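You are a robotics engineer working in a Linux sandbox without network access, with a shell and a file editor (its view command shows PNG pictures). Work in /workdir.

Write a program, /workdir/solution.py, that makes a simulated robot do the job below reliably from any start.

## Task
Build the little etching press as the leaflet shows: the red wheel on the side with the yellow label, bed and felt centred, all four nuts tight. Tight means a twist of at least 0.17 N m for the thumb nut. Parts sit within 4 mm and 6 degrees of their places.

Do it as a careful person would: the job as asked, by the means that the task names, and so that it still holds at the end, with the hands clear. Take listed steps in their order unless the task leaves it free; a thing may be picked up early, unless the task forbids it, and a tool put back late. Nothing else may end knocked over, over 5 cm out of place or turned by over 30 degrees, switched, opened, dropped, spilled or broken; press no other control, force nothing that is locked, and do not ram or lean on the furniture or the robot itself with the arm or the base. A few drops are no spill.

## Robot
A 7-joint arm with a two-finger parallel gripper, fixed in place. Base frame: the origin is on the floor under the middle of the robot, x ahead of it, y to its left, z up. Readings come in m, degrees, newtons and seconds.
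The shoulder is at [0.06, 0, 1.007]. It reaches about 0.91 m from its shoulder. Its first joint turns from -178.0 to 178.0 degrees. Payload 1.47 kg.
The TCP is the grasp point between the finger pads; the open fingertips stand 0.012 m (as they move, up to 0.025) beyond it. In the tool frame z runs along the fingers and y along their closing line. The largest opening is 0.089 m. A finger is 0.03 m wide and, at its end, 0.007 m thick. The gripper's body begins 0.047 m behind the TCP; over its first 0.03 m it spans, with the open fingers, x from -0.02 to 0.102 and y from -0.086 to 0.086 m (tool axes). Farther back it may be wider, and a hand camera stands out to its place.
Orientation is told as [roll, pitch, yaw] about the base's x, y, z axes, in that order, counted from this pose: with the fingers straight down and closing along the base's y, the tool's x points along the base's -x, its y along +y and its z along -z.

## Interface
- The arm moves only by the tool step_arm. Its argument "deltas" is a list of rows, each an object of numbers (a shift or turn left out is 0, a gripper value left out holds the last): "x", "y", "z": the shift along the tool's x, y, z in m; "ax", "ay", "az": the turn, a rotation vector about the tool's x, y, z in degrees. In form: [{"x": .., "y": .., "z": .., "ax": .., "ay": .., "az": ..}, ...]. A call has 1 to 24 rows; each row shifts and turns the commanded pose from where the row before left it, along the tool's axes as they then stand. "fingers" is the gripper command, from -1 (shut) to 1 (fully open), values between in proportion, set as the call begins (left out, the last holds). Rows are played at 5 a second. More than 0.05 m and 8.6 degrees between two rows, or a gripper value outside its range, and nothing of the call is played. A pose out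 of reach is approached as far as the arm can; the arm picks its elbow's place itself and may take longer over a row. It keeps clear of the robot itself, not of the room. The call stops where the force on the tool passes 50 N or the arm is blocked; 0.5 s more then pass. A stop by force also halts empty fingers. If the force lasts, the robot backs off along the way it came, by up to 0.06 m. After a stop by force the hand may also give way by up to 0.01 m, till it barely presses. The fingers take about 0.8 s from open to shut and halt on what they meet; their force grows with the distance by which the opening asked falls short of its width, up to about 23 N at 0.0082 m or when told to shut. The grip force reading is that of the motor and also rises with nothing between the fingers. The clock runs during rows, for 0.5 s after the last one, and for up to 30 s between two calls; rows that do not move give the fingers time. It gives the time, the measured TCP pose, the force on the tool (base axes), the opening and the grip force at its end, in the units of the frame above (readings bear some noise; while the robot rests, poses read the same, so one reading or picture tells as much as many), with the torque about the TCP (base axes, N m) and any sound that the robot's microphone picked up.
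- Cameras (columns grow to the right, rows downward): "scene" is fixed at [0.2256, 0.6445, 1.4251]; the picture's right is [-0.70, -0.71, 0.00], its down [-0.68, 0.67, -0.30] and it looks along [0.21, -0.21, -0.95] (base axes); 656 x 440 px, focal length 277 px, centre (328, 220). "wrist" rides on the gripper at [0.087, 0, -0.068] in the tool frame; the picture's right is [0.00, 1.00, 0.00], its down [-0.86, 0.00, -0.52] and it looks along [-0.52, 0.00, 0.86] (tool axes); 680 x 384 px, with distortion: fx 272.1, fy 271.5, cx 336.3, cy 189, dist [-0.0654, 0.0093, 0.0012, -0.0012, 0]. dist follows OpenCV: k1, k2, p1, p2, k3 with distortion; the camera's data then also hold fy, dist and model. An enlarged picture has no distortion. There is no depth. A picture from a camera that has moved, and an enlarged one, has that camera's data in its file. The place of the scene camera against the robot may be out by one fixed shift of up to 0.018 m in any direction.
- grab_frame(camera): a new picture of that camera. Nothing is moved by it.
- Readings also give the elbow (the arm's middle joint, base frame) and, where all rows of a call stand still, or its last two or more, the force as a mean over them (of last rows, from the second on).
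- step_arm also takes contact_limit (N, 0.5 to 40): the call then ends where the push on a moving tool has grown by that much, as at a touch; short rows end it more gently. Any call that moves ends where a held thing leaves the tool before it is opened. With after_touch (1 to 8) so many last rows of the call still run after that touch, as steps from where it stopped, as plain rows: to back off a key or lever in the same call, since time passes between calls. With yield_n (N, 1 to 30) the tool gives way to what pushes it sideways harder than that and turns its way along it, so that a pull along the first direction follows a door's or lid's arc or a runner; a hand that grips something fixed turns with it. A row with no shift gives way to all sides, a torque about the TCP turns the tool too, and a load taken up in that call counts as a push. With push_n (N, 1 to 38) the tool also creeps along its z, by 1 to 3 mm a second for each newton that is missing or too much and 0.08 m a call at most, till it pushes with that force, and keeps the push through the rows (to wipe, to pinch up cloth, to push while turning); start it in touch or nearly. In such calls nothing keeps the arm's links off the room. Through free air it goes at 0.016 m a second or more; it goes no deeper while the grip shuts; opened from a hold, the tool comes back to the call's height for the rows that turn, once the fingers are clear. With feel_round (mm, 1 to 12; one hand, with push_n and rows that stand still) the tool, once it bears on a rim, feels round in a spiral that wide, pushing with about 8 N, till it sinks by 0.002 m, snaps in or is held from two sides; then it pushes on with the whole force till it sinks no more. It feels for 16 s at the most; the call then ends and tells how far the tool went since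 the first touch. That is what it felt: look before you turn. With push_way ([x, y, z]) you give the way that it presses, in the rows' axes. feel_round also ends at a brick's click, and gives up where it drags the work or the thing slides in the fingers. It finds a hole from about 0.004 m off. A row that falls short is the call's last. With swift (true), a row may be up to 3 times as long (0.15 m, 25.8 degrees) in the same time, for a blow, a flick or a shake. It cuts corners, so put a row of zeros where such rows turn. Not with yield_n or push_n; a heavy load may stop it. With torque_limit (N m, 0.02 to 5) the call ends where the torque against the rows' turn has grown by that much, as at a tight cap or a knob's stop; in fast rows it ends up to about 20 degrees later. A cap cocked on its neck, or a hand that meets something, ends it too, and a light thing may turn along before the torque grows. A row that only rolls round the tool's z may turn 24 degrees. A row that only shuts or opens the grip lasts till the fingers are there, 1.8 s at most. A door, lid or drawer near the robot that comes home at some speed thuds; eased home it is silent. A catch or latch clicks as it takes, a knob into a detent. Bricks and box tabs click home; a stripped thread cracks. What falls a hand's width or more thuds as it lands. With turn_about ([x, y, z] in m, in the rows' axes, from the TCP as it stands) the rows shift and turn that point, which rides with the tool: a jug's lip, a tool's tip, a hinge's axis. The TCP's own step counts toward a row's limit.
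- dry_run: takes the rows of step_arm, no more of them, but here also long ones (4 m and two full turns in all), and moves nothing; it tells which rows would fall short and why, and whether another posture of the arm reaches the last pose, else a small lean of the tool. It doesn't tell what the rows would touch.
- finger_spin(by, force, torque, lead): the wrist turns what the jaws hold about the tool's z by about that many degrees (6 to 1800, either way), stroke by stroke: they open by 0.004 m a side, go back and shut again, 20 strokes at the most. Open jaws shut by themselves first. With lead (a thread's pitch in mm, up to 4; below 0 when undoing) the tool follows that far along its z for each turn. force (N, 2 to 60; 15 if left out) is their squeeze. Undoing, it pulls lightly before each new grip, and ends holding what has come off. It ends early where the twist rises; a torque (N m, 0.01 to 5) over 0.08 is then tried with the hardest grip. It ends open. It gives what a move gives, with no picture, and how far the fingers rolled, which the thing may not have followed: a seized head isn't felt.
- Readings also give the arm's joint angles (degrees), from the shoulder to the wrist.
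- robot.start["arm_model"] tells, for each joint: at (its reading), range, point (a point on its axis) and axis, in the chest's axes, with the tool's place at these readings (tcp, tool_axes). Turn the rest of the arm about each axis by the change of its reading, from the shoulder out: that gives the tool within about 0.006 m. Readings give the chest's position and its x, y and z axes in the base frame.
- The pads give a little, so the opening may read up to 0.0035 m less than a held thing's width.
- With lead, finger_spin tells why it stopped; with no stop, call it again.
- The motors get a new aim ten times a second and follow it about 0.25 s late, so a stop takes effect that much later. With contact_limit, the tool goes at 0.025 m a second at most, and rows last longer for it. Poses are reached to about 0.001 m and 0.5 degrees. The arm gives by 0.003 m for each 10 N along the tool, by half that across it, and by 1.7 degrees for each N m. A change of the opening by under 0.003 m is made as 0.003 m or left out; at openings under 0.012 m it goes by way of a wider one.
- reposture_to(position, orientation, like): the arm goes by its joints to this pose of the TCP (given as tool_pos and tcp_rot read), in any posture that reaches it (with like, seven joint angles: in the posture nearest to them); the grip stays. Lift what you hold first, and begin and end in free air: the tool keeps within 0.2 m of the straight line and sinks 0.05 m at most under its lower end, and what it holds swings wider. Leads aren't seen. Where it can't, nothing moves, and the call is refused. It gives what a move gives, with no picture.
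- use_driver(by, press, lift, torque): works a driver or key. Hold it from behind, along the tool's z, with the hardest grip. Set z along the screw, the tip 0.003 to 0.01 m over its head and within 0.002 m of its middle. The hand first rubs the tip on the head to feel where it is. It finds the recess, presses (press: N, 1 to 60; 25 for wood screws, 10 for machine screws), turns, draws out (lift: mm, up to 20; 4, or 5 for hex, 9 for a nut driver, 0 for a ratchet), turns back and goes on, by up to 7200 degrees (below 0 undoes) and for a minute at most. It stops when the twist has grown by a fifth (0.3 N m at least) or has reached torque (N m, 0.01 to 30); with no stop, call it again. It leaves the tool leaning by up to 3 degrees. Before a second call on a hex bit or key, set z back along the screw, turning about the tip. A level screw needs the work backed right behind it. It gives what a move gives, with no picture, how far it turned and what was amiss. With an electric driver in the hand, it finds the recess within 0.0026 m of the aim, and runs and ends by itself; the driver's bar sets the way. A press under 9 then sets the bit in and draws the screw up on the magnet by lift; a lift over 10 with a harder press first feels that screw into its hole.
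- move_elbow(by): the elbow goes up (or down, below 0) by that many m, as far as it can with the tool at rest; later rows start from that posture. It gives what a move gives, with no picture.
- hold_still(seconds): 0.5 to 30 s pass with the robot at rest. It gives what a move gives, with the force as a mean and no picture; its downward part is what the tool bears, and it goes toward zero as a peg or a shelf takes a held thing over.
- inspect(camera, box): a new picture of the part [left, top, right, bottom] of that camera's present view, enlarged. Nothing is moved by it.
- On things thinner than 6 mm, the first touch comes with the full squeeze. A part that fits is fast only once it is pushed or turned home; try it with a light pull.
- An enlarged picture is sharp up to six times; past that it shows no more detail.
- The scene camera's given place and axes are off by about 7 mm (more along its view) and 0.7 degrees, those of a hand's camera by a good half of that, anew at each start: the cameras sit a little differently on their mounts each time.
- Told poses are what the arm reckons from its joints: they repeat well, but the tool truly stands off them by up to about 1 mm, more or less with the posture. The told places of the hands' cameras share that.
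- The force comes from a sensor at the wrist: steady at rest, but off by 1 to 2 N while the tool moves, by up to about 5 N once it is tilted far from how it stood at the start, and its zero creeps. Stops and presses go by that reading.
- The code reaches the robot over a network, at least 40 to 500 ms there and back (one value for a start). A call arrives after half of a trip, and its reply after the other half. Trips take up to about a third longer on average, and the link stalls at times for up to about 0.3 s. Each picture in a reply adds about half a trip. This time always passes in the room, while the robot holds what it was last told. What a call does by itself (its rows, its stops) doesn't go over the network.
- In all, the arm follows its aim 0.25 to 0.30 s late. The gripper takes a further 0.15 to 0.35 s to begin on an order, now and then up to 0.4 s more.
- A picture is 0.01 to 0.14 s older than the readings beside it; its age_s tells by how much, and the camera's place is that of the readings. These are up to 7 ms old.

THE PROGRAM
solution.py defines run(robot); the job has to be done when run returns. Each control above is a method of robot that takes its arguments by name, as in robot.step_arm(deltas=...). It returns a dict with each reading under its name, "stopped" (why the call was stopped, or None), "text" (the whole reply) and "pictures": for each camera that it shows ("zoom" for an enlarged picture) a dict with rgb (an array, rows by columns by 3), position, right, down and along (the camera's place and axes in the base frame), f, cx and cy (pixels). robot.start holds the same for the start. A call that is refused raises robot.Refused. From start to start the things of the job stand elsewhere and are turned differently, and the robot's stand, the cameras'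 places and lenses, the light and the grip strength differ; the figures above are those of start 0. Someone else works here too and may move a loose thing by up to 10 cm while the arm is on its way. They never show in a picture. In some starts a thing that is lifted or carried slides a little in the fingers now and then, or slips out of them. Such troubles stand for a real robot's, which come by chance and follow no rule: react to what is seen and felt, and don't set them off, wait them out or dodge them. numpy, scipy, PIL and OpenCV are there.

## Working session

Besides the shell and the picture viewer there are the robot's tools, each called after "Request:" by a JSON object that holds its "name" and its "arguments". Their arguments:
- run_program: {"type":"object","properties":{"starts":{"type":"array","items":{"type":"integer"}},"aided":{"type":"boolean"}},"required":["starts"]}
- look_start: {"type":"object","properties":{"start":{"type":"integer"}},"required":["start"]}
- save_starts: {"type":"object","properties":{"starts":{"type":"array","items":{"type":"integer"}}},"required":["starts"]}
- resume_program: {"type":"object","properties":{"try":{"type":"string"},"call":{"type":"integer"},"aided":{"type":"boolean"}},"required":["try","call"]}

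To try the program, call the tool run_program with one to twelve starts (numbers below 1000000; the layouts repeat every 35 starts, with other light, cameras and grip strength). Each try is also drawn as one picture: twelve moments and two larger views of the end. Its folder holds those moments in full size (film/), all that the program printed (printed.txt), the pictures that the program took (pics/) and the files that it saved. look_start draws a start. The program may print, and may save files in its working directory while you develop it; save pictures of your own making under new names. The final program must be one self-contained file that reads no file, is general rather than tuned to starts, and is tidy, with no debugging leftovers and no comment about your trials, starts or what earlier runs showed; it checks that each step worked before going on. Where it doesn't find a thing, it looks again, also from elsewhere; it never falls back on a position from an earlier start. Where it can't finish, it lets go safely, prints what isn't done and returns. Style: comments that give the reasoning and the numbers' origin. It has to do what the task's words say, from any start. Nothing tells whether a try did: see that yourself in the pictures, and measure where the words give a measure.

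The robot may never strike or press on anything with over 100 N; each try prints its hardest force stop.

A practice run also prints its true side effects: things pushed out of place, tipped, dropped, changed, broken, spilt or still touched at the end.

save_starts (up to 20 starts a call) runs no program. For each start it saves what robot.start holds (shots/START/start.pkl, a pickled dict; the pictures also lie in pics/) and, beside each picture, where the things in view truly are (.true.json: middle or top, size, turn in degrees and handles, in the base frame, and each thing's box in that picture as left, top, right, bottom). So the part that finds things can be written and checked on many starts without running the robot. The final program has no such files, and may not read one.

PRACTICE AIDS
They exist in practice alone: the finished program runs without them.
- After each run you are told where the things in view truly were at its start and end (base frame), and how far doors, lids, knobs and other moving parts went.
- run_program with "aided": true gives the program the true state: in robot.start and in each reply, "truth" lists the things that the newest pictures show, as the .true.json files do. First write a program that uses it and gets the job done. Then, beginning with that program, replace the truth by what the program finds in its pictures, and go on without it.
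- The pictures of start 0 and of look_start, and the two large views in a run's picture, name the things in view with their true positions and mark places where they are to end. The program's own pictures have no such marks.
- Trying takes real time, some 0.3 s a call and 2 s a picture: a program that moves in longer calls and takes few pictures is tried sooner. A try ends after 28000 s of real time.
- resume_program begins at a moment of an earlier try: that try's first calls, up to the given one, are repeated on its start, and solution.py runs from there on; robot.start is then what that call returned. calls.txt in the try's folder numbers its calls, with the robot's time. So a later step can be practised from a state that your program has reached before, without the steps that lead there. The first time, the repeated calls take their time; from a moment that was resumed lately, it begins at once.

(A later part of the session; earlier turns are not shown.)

```bash
cd /workdir; sed -n '/seat 3 bed 1/,$p' runs/023_start80/log.txt | grep -v "plan .* None" | cut -c1-200 | head -75; grep -E "survey (bed|felt|frame)" runs/023_start80/log.txt
```

```text
   484 == seat 3 bed 1 cpu 287
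   501 MISHAP in examine : the bed is not where it was
   516     update bed 0.46 [520. 471. 760.] up [-0. -0. -1.]
   516     missing [] pic 19
   516 == seat 3 bed 2 cpu 301
   545 MISHAP in examine : the bed is not where it was
   562     missing ['bed'] pic 21
   562 == seat 3 bed 3 cpu 336
   562 MISHAP in advance : a bed is missing
   616     missing ['bed'] pic 23
   616 == seat 3 bed 4 cpu 377
   616 MISHAP in advance : a bed is missing
   662     missing ['bed'] pic 25
   662 == seat 3 bed 5 cpu 402
   662 MISHAP in advance : a bed is missing
   706     update bed 0.33 [520. 470. 759.] up [ 0.01 -0.01 -1.  ]
   706     missing [] pic 27
   706 == seat 3 bed 6 cpu 424
   742   examine bed 0.35 moved [ 0.2  0.  -0.3] F[-281.4    0.3   21.9] up[ 0.   -0.01 -1.  ] yaw -174.3 err [ 0.3 -0.6 -0.9] true tilt 0 yaw -87.0 frame [0. 0. 0.] -0.00 pic 28
   742   plan bed 4 c7.1 w54 tip[63.4  0.   5.9] lean 8 7 lift 6
   763   grip 53.9 off [-0.72 -0.03 -0.15] F [-0.5  0.1  0.8] j [ 23.2  63.6  42.9  65.4 -37.6  58.8 -29. ]
   766    ELBOW joints  [ 23.7  62.7  43.3  63.8 -36.6  61.6 -29.6] [ 37.9  55.1  16.3  65.7  -9.1  55.8 -41.4] 
   773   in hand [-0.54  0.04 -1.34] [-0.17 -2.82  0.1 ] 0.69 err [-0.2 -2.1  0.2] true tilt 0 yaw -92.0 goal [-0.17  0.23  0.  ] pic 29
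   783      play 1.5  F [-1.   0.7 -0.8] M [-0.01 -0.13 -0.04] F[-0.1  1.  58.9] up[ 0.  0. -1.] yaw -179.9
   783   lowered, left 0.2
   790 == seat 3 bed 7 cpu 430
   804   examine bed 0.47 moved [ 0.8  2.2 -0.2] F[-2.1  0.4 46.2] up[-0.  0.  1.] yaw -179.9 err [-0.4 -0.5 -0.5] true tilt 0 yaw -92.0 frame [-0.17  0.31  0.03] 0.09 pic 30
   804 == seat 4 felt 1 cpu 432
   822 MISHAP in examine : the felt is not where it was
   844     update felt 0.49 [414. 495. 758.] up [-0.02 -0.01 -1.  ]
   844     missing [] pic 32
   844 == seat 4 felt 2 cpu 443
   867   examine felt 0.51 moved [-0.3  0.3  0.4] F[-301.2 -107.8   19.5] up[-0. -0. -1.] yaw 5.7 err [ 0.3 -0.1  0.3] true tilt 0 yaw -87.0 frame [0. 0. 0.] -0.00 pic 33
   867   plan felt 4 c6.1 w52 tip[57.5  0.   7.7] lean 0 0 lift 6
   891   grip 52.1 off [-0.35  0.08  0.03] F [-1.3  0.2  0.3] j [ 25.7  36.4  28.  104.9 -23.2  44.4 -27.3]
   903   INJECT drop felt F[ -8.2 -16.5 124.3] up[ 0. -0. -1.] yaw -179.8
   905 MISHAP in advance : injected slip
   920     update felt 0.36 [500. 200. 829.] up [ 0.35 -0.01  0.94]
   920     missing [] pic 35
   951   slab bed F[-1.9 -0.3 46.5] up[0. 0. 1.] yaw -180.0 err [-1.  -0.9 -0.2] true tilt 0 yaw -92.0
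   951 == seat 4 felt 3 cpu 471
   963   examine felt 0.37 moved [0.1 0.5 0.3] F[-10.3  -9.5  87.7] up[-0.    0.35  0.94] yaw 0.0 err [ 9.6  1.2 13.4] true tilt 57 yaw 87.0 frame [-0.27 -0.05  0.02] -0.07 pic 37
   963   plan felt 4 c6.4 w52 tip[-52.2   0.   -4.6] lean 22 7 lift 6
   994 MISHAP in grip : the jaws did not get the felt
  1011     missing [] pic 39
  1027   slab bed F[-1.9  0.7 46.5] up[0. 0. 1.] yaw 180.0 err [-0.2 -0.8 -0.2] true tilt 0 yaw -93.0
  1027 == seat 4 felt 4 cpu 480
  1042   examine felt 0.39 moved [-3.2 -2.4 -3.2] F[ -7.7 -11.3  87. ] up[ 0.   -0.51 -0.86] yaw 179.9 err [ 5.4 -1.2 11.1] true tilt 55 yaw 87.0 frame [-0.24  0.13 -0.01] 0.03 pic 41
  1042   plan felt 4 c7.0 w52 tip[57.5  0.   6.3] lean 31 0 lift 5
  1052 MISHAP in grip : the felt has been moved
  1076     update felt 0.39 [509. 162. 786.] up [-0.35  0.01  0.94]
  1076     missing [] pic 43
  1107   slab bed F[-1.8  0.5 46.5] up[-0. -0.  1.] yaw 179.9 err [-0.4 -0.6 -0.2] true tilt 0 yaw -93.0
  1107 == seat 4 felt 5 cpu 506
  1124   examine felt 0.49 moved [-1.3 -0.3  5.8] F[27.6  0.9 52.4] up[ 0.01  0.02 -1.  ] yaw -0.7 err [ 17.1 -37.3 -23.7] true tilt 55 yaw 87.0 frame [ 0.31  0.38 -0.02] -0.02 pic 45
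  1124   clear away felt
  1124 MISHAP in clear_away : no way was found to take the felt
  1166     missing [] pic 47
  1181   slab bed F[-2.   0.7 46.5] up[0. 0. 1.] yaw 179.9 err [-0.1 -0.6 -0.2] true tilt 0 yaw -93.0
  1181 == seat 4 felt 6 cpu 526
  1196   examine felt 0.40 moved [ 0.  -0.3  0.2] F[27.8  1.2 49.8] up[ 0. -0.  1.] yaw 0.0 err [ 17.2 -37.6 -23.5] true tilt 55 yaw 87.0 frame [ 0.2   0.06 -0.02] -0.03 pic 49
  1196   clear away felt
  1196 MISHAP in clear_away : no way was found to take the felt
  1236     missing [] pic 51
  1252   slab bed F[-2.   0.7 46.5] up[0. 0. 1.] yaw 179.9 err [-0.  -0.6 -0.2] true tilt 0 yaw -93.0
  1252 == seat 4 felt 7 cpu 547
  1266 MISHAP in examine : the felt is not where it was
  1289     missing ['felt'] pic 54
  1334   slab bed F[-2.   0.6 46.5] up[0. 0. 1.] yaw 179.9 err [-0.4 -0.6 -0.2] true tilt 0 yaw -93.0
  1334 == seat 4 felt 8 cpu 586
  1334 MISHAP in advance : a felt is missing
  1356     missing ['felt'] pic 57
  1356 == seat 4 felt 9 cpu 616
  1356 MISHAP in advance : a felt is missing
  1400     missing ['felt'] pic 59
    58     survey frame 0.54 [508. 189. 797.] up [-0.  0.  1.]
    58     survey felt 0.46 [522. 441. 764.] up [ 0.04 -0.01  1.  ]
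```

```bash
cd /workdir && ls && ls dev && wc -l dev/[a-l]_*.py && ls runs | tail -20 && ls runs/023_start80 | head -100
```

```text
__pycache__
build.sh
dev
log.txt
m.png
m0.png
m1.png
m2.png
mont.py
pics
runs
shots
solution.py
start0
tab.py
a_geom.py
b_view.py
base0.py
big.pkl
c_shapes.py
cal1.pkl
cal2.pkl
cal3.pkl
cal4.pkl
cal5.pkl
d_search.py
d_tcalib.py
e_arm.py
ed.py
f_world.py
frame_fit.pkl
g_scout.py
h_plan.py
i_fit.py
m_f11.py
m_frame.py
m_joint.py
m_joint2.py
m_joint3.py
m_joint4.py
m_parts.py
meas.py
poses.pkl
rep.sh
slabcases.pkl
sv.py
t1.py
t10.py
t11.py
t12.py
t13.py
t14.py
t15.py
t16.py
t17.py
t18.py
t19.py
t2.py
t20.py
t21.py
t22.py
t23.py
t24.py
t25.py
t26.py
t27.py
t28.py
t29.py
t3.py
t30.py
t31.py
t32.py
t33.py
t34.py
t35.py
t36.py
t37.py
t4.py
t5.py
t6.py
t7.py
t8.py
t9.py
x_debug.py
x_drop.py
x_felt.py
x_noise.py
x_phys.py
x_rows.py
   287 dev/a_geom.py
   286 dev/b_view.py
   130 dev/c_shapes.py
   237 dev/d_search.py
    46 dev/d_tcalib.py
   206 dev/e_arm.py
   214 dev/f_world.py
   307 dev/g_scout.py
   259 dev/h_plan.py
   379 dev/i_fit.py
  2351 total
021_start46
021_start47
021_start50
021_start53
022_start71
022_start72
022_start73
022_start75
022_start76
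022_start81
022_start84
022_start87
023_start70
023_start74
023_start77
023_start78
023_start79
023_start80
023_start82
023_start83
calls.txt
d002_survey.pkl
d003_update.pkl
d004_update.pkl
d005_ex_bearing.pkl
d006_mishap.pkl
d007_update.pkl
d008_ex_bearing.pkl
d009_ex_bearing.pkl
d010_mishap.pkl
d011_update.pkl
d012_ex_bearing.pkl
d013_hand_bearing.pkl
d014_ex_bearing.pkl
d015_ex_driveroller.pkl
d016_hand_driveroller.pkl
d017_ex_driveroller.pkl
d018_mishap.pkl
d019_update.pkl
d020_mishap.pkl
d021_update.pkl
d022_mishap.pkl
d023_update.pkl
d024_mishap.pkl
d025_update.pkl
d026_mishap.pkl
d027_update.pkl
d028_ex_bed.pkl
d029_hand_bed.pkl
d030_ex_bed.pkl
d031_mishap.pkl
d032_update.pkl
d033_ex_felt.pkl
d034_mishap.pkl
d035_update.pkl
d037_ex_felt.pkl
d038_mishap.pkl
d039_update.pkl
d041_ex_felt.pkl
d042_mishap.pkl
d043_update.pkl
d045_ex_felt.pkl
d046_mishap.pkl
d047_update.pkl
d049_ex_felt.pkl
d050_mishap.pkl
d051_update.pkl
d053_mishap.pkl
d054_update.pkl
d056_mishap.pkl
d057_update.pkl
d058_mishap.pkl
d059_update.pkl
d061_mishap.pkl
d062_update.pkl
d063_ex_felt.pkl
d064_mishap.pkl
d065_update.pkl
film
film.png
log.txt
o001_frame.jpg
o002_survey.jpg
o003_update.jpg
o004_update.jpg
o005_ex_bearing.jpg
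o006_mishap.jpg
o007_update.jpg
o008_ex_bearing.jpg
o009_ex_bearing.jpg
o010_mishap.jpg
o011_update.jpg
o012_ex_bearing.jpg
o013_hand_bearing.jpg
o014_ex_bearing.jpg
o015_ex_driveroller.jpg
o016_hand_driveroller.jpg
o017_ex_driveroller.jpg
o018_mishap.jpg
o019_update.jpg
o020_mishap.jpg
o021_update.jpg
o022_mishap.jpg
o023_update.jpg
o024_mishap.jpg
o025_update.jpg
o026_mishap.jpg
o027_update.jpg
o028_ex_bed.jpg
o029_hand_bed.jpg
o030_ex_bed.jpg
o031_mishap.jpg
o032_update.jpg
o033_ex_felt.jpg
o034_mishap.jpg
o035_update.jpg
o036_slabs.jpg
o037_ex_felt.jpg
o038_mishap.jpg
o039_update.jpg
```

```bash
cd /workdir && cat dev/g_scout.py
```

```text
# ---------------------------------------------------------------------------
# Finding things
# ---------------------------------------------------------------------------
# A shape at its true pose matches by 0.4 to 0.8, a paint spot or another part by less than 0.3.
FOUND = 0.33
# Large parts come first, since a small one of the same paint also fits a corner of them.
SEARCH_ORDER = (DRIVE,), (BED,), (FELT,), (ROLLER,), (YOKE,), (BLOCK,), (BEARING, NUT)
REACH = 910  # of the arm, from its shoulder
FRAME_BOX = box((-95, 95), (-46, 46), (0, STUD_Z))


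class Scout:
    """Takes the wrist camera round, and keeps the world up to date."""

    def __init__(self, pilot):
        self.pilot, self.arm, self.world = pilot, pilot.arm, pilot.world
        self.refuted = []  # finds that a close look did not bear out
        self.seat = None  # the seat that is being worked on

    def azimuth(self, point):
        return heading(point - self.arm.shoulder)

    def seen(self, view):
        """The view, with what the jaws hold marked as standing in its way."""
        view.blockers += self.pilot.bodies(view.tool)[1:]
        return view

    def usable(self, tools):
        """The strain of each of these viewpoints; inf where the hand would come near something."""
        tools = np.array(tools)
        strain = np.maximum(self.arm.strain(tools), self.arm.strain(shift(z=40) @ tools))
        return np.array([s if s < 1 and self.pilot.room(T, 25) > 24 else np.inf for s, T in zip(strain, tools)])

    def go_to_first(self, tools):
        """Go to the first of these viewpoints that is easy to reach, or else to the easiest.

        If none can be reached, they are all drawn toward a place where the arm is at ease.
        """
        tools, shoulder = np.array(tools), self.arm.shoulder
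        easy = np.r_[shoulder[:2] + 430 * unit(tools[0, :2, 3] - shoulder[:2]), self.world.bench + 330]
        for _ in range(8):
            strain = self.usable(tools)
            if strain.min() < 1:
                return self.pilot.travel(tools[np.maximum(strain, 0.7).argmin()])
            tools[:, :3, 3] += 0.2 * (easy - tools[:, :3, 3])
        raise Mishap("no viewpoint could be reached")

    def survey(self):
        """Find everything, beginning with no knowledge of the bench."""
        self.world.__init__()
        self.pilot.withdraw()
        self.find_leaflet(self.find_frame())
        views = self.bench_views()
        self.world.top = bench_top(views, self.world.fixtures[LEAFLET].pose, self.world.things())
        self.discover(views)
        self.find_boards(views)
        # A part that has not been found might stand in the hand's way.
        for _ in range(2):
            if any(self.world.missing(seat.shape) for seat in SEATS):
                self.sweep()

    def sweep(self):
        """Look over the whole bench again, from other stations."""
        views = self.bench_views(vary=1)
        self.world.top = bench_top(views, self.world.fixtures[LEAFLET].pose, self.world.things())
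        self.update(views)

    def find_frame(self):
        """Look round from above for the green frame, then calibrate on it. Returns the wide views."""
        arm, world = self.arm, self.world
        centre, first = np.r_[arm.shoulder[:2], world.bench], self.azimuth(arm.tool[:3, 3])
        spots = box(*[np.arange(-850, 851, 12)] * 2, np.arange(-15, 86, 25))
        spots = centre + spots[np.abs(np.hypot(*spots.T[:2]) - 550) < 300]
        for offset in (0, 45, -45, 90, -90, 135, -135):
            views = []
            for side in np.clip(first + offset, -140, 140) + np.array([-12, 12]):
                self.pilot.travel(arm.viewpoint(centre + apply(turn(Z, side), 540 * X), 500, side, 0))
                arm.wood = wood_tone(arm.picture(arm.lens[1], 1).rgb, arm.wood)
                views.append(arm.picture(arm.lens[1], 1))
            finds = [locate(FRAME, views, spot, tumbled=False) for spot in blobs(FRAME, views, spots, 3)]
            score, T = max(finds, key=lambda find: find[0], default=(0, None))
            if score > 0.27 and self.measure_frame(T, views):
                return views
        raise Mishap("the press frame was not found")

    def measure_frame(self, T, wide):
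        """Look at the frame from three sides; calibrate the camera, and see which side has the label."""
        arm, middle, views, fingers = self.arm, apply(T, FRAME.middle), [], []
        for side, slant in ((100, 35), (0, 20), (-100, 35)):
            self.go_to_first([arm.viewpoint(middle, 420, self.azimuth(middle) + share * side, share * slant, 25)
                              for share in (1, 0.8, 0.6, 0.4)])
            views.append(arm.picture_of(apply(T, FRAME_BOX), 1.2))
            wide.append(arm.picture(arm.lens[1], 1))
            fingers.append(arm.picture(arm.lens[2] * (0.5, 0.78), 1.9))
        arm.mount[:] = np.eye(4)
        # The dark fingers show best against the brightest ground.
        sight = find_fingers(arm.mount, max(fingers, key=lambda view: np.percentile(view.rgb[view.clear()], 25)))
        poses = scattered(FRAME, T[None], 2000, 10, 4, LEVEL)
        _, T = best_fit(FRAME, poses, [view.crop(middle, 150, 0.7) for view in views], 4, guesses=[T], ways=LEVEL)
        T = calibrate(arm.mount, T, views, [sight], (5, 4, 3, 3, 2, 2, 1.5, 1.5, 1, 1, 1))
        T = max((T, T @ turn(Z, 180)), key=lambda T: label_seen(T, views))
        score = match(FRAME, T, views)
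        if score < FOUND or label_seen(T, views) < 0.2:
            return False
        self.world.fixtures[FRAME], self.world.bench = Thing(FRAME, T, score), T[2, 3]
        return True

    def find_leaflet(self, views):
        """The leaflet stands near the frame, and faces the robot more or less."""
        foot, steps = self.world.frame[:3, 3], np.arange(-240, 241, 16)
        poses = np.vstack([pose(turn(Z, self.azimuth(foot) - 90 + a)[:3, :3], foot + box(steps, steps, [0]))
                           for a in range(-60, 61, 5)])
        crops = [crop for view in views if (crop := view.crop(foot, 900, 0.5))]
        score, T = best_fit(LEAFLET, poses, crops, 10, self.world.things(), ways=FLAT)
        if score < FOUND:
            raise Mishap("the leaflet was not found")
        self.world.fixtures[LEAFLET] = Thing(LEAFLET, T, score)

    def bench_views(self, vary=0):
        """Panoramas from a zigzag along the bench, so that each thing is seen with parallax both ways.

        With vary, the stations are moved at random, to see into what was hidden before.
        """
        leaflet, views = self.world.fixtures[LEAFLET].pose, []
        stations = [(-290, 22), (-95, -5), (95, 22), (290, -5)] + vary * RANDOM.uniform(-1, 1, (4, 2)) * (70, 15)
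        if apply(inv(leaflet), self.arm.tool[:3, 3])[0] > 0:  # begin at the nearer end
            stations = stations[::-1]
        for x, slant in stations:
            target = apply(leaflet, (x, -110, 0))
            side = heading(leaflet[:3, 1]) + vary * RANDOM.uniform(-30, 30)
            self.go_to_first([self.arm.viewpoint(target, 420, side, s)
                              for s in sorted(range(-20, 41, 3), key=lambda s: abs(s - slant))])
            views.append(self.seen(self.arm.panorama()))
        return views

    def views_round(self, spot, distance=290):
        """Panoramas of that spot on the bench from three sides."""
        target = np.r_[spot[:2], self.world.bench + 20]
        sides = self.azimuth(target) + RANDOM.uniform(-20, 20) + np.array([-90, 0, 90])
        views = []
        for side in sides:
            self.go_to_first([self.arm.viewpoint(target, distance + more, side + turned, slant)
                              for more in (0, 100) for turned in (0, 30, -30) for slant in (20, 8, -8)])
            views.append(self.seen(self.arm.panorama()))
        return views

    def find_boards(self, views):
        """The boards lie square to the leaflet, each under most of its parts."""
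        world, leaflet, steps = self.world, self.world.fixtures[LEAFLET].pose, np.arange(-130, 131, 8)
        reliefs = [crop.relief() for view in views if (crop := view.crop(world.frame[:3, 3], 900, 1))]
        large = (DRIVE, ROLLER, BED, FELT)
        for board in (ROLLER_BOARD, FITTINGS_BOARD):
            middles = [part.middle for part in world.parts if (part.shape in large) == (board is ROLLER_BOARD)]
            if not middles:
                raise Mishap(f"no part of the {board.name} was found")
            spots = np.r_[np.median(middles, 0)[:2], world.bench] + box(steps, steps, [0])
            poses = np.vstack([pose((turn(Z, a) @ leaflet)[:3, :3], spots) for a in (-4, 0, 4)])
            score, T = best_fit(board, poses, reliefs, 4, world.things(), ways=FLAT, colour=False)
            world.fixtures[board] = Thing(board, T, score)

    def discover(self, views):
        """Search the views for the parts that are missing.

        A fair match is taken only after more spots have been tried for a good one. The part that
        is being fitted may have fallen into its seat, or onto a part of like colour, where it makes
        no blob of its own. So the seat and the boards' rests are searched first, and such parts last.
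        """
        world, leaflet = self.world, self.world.fixtures[LEAFLET].pose
        (left, near, _), (right, far, _) = world.top.min(0), world.top.max(0)
        spots = np.vstack([apply(leaflet, box(np.arange(left, right, 4), np.arange(near, far, 4), (8, 16, 24, 34, 50))),
                           apply(world.frame, box(np.arange(-96, 97, 4), np.arange(-48, 49, 4), range(62, 125, 10)))])
        spots = spots[np.linalg.norm(spots - self.arm.shoulder, axis=1) < REACH]
        within = [(world.top, leaflet), (FRAME_BOX * 1.2, world.frame)]
        for shapes in SEARCH_ORDER:
            rounds = [(0.48, False), (0.41, False), (FOUND, False)]
            places = [(shape, T) for shape in shapes for T in world.homes(shape)]
            if self.seat and self.seat.shape in shapes:
                rounds.append((FOUND, True))
                places.append((self.seat.shape, world.frame @ self.seat.pose))
            tried, finds = [], [self.find(shape, views, apply(T, telling_patch(shape)[0]), [T])
                                for shape, T in places if world.missing(shape) > 0]
            for enough, anywhere in rounds:
                if not (wanted := [shape for shape in shapes if world.missing(shape) > 0]):
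                    break
                count = sum(map(world.missing, wanted)) + (8 if anywhere else 2)
                known = [world.fixtures[LEAFLET]] if anywhere else world.things()
                seeds = [seed for seed in blobs(wanted[0], views, spots, count + len(tried), known, within)
                         if all(np.linalg.norm(seed - old) > 6 for old in tried)][:count]
                tried += seeds
                finds += [self.find(shape, views, seed) for seed in seeds for shape in wanted]
                for find in sorted(finds, key=lambda find: -find.score):
                    if find.score > enough and world.missing(find.shape) > 0 and self.plausible(find):
                        world.parts.append(find)

    def find(self, shape, views, spot, guesses=()):
        score, T = locate(shape, views, spot, self.world.things(), guesses)
        return Thing(shape, T, score)

    def plausible(self, find):
        """A new find lies on the bench, is no known thing over again, and has not been refuted."""
        parts, points = self.world.parts, apply(find.pose, find.shape.cloud)
        shared = max(((other.distance(points, 2) < 1.5).mean() for other in parts), default=0)
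        twice = any(min(other.distance([find.middle], 4), find.distance([other.middle], 4)) < 3
                    for other in parts + self.refuted if other.shape.paints == find.shape.paints)
        return self.world.on_bench(*find) and shared < 0.6 and not twice

    def update(self, views):
        """Bring the frame and the loose parts up to date from new panoramas."""
        world = self.world
        if not self.follow_frame(views):
            self.refind_frame(views)
        for part in world.loose():
            crops, others = cropped(part.shape, views, part.middle), world.things(part)
            if any(view.shows(apply(part.pose, part.shape.cloud), others).mean() > 0.5 for view in crops):
                T = fit(part.shape, part.pose, crops, (2, 1.5, 1, 1), others)
                if match(part.shape, T, crops, others) < 0.8 * FOUND:
                    world.parts.remove(part)
        self.discover(views)

    def follow_frame(self, views):
        """Follow a small shift of the frame. False if the views show that it is not where it was."""
        world = self.world
        others = world.things(world.fixtures[FRAME])
        if sum(len(shown_edges(FRAME, world.frame, view, others)) for view in views) < 200:
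            return True
        T = fit(FRAME, world.frame, views, (3, 2, 1.5, 1, 0.7, 0.7), others, stiffness([3, 3, 0.05, 0.01, 0.01, 2]))
        if agreement(FRAME, T, views, others) < 0.25:
            return False
        world.move_frame(T)
        return True

    def refind_frame(self, views):
        """Search for the frame up to 12 cm from where it was."""
        world = self.world
        poses = scattered(FRAME, world.frame[None], 20000, 70, 30, FLAT)
        crops = [crop for view in views if (crop := view.crop(world.frame[:3, 3], 220, 1.5))]
        score, T = best_fit(FRAME, poses, crops, 4, guesses=[world.frame], ways=FLAT)
        if score > 0.2:
            world.move_frame(max((T, T @ turn(Z, 180)), key=lambda T: label_seen(T, crops)))

    def best_viewpoints(self, part):
        """The two viewpoints that together tell most of the part's pose, the nearer one first."""
        arm, shape = self.arm, part.shape
        for distance in 160 + 1.3 * shape.radius + np.array([0, 80, 160]):
            tools = np.array([arm.viewpoint(part.middle, distance, side, slant)
                              for side in np.arange(0, 360, 24) + RANDOM.uniform(0, 24) for slant in (8, 25, 42)])
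            strain = self.usable(tools)
            tools, strain = tools[strain < 1], strain[strain < 1]
            if len(tools) >= 8:
                break
        if len(tools) < 2:
            if not part.seat:
                self.refute(part)
            raise Mishap(f"the {shape.name} lies out of reach")
        others = self.world.things(part)
        H = np.array([information(shape, part.pose, (T @ arm.camera)[:3, 3], others) for T in tools])
        # A quarter turn of the wrist is thought worth half as much knowledge of one coordinate.
        rolls = arm.solve(tools)[:, 6]
        effort = np.abs(rolls[:, None] - arm.joints[6]) + np.abs(rolls[:, None] - rolls)
        knowledge = np.linalg.slogdet(H[:, None] + H + 100 * FREE)[1]
        merit = knowledge - effort / 200 - 2 * (strain[:, None] ** 2 + strain ** 2)
        np.fill_diagonal(merit, -np.inf)
        return tools[list(np.unravel_index(merit.argmax(), merit.shape))]

    def close_views(self, part):
        """Two close views of the part's place. Where the frame is near, that is followed as well."""
        arm, world, shape = self.arm, self.world, part.shape
        close, wide = [], []
        for tool in self.best_viewpoints(part):
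            self.pilot.travel(tool)
            close.append(arm.picture_of(apply(part.pose, box(*zip(shape.low - 10, shape.high + 10))), 1.1))
            if (np.abs(apply(inv(world.frame), part.middle)[:2]) < (95, 50)).all():
                wide.append(arm.picture_of(apply(world.frame, FRAME_BOX), 1))
        if not self.follow_frame(wide):
            raise Mishap("the frame has moved", world.frame[:3, 3])
        return close

    def refute(self, part):
        self.world.parts.remove(part)
        self.refuted.append(part)

    def examine(self, part):
        """Measure a loose part's pose from close by."""
        shape, views, others = part.shape, self.close_views(part), self.world.things(part)
        score, T = locate(shape, views, apply(part.pose, telling_patch(shape)[0]), others, [part.pose])
        if score < FOUND or not self.world.on_bench(shape, T):
            self.refute(part)
            raise Mishap(f"the {shape.name} is not where it was", part.middle)
        # Upside down a part may have much the same outline, so that is given a fair try.
        upset = fit(shape, T @ about(shape.middle, turn(X, 180)), views, (1, 0.7, 0.5, 0.4), others)
        part.pose, part.score = max((T, upset), key=lambda T: match(shape, T, views, others, 0.25)), score

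    def follow_slabs(self, slabs):
        """See where the bed and the felt now lie in the frame. They can only have slid.

        The felt's end is easily mistaken for the bed's, 30 mm on, so the longer
        a slide is, the better it has to fit.
        """
        views = self.close_views(slabs[0])
        for slab in slabs:
            shape, local, others = slab.shape, inv(self.world.frame) @ slab.pose, self.world.things(slab)
            flat = self.world.frame @ shift(*local[:2, 3]) @ slab.seat.pose @ turn(Z, heading(local[:3, 0]))
            finds = [best_fit(shape, scattered(shape, (flat @ shift(x))[None], 500, 3, 3, FLAT), views, 1.5, others,
                              [flat], FLAT) for x in range(-24, 25, 12)]
            slab.pose = max(finds, key=lambda find: find[0] * (1 - gap(find[1], flat)[0] / 100))[1]
```

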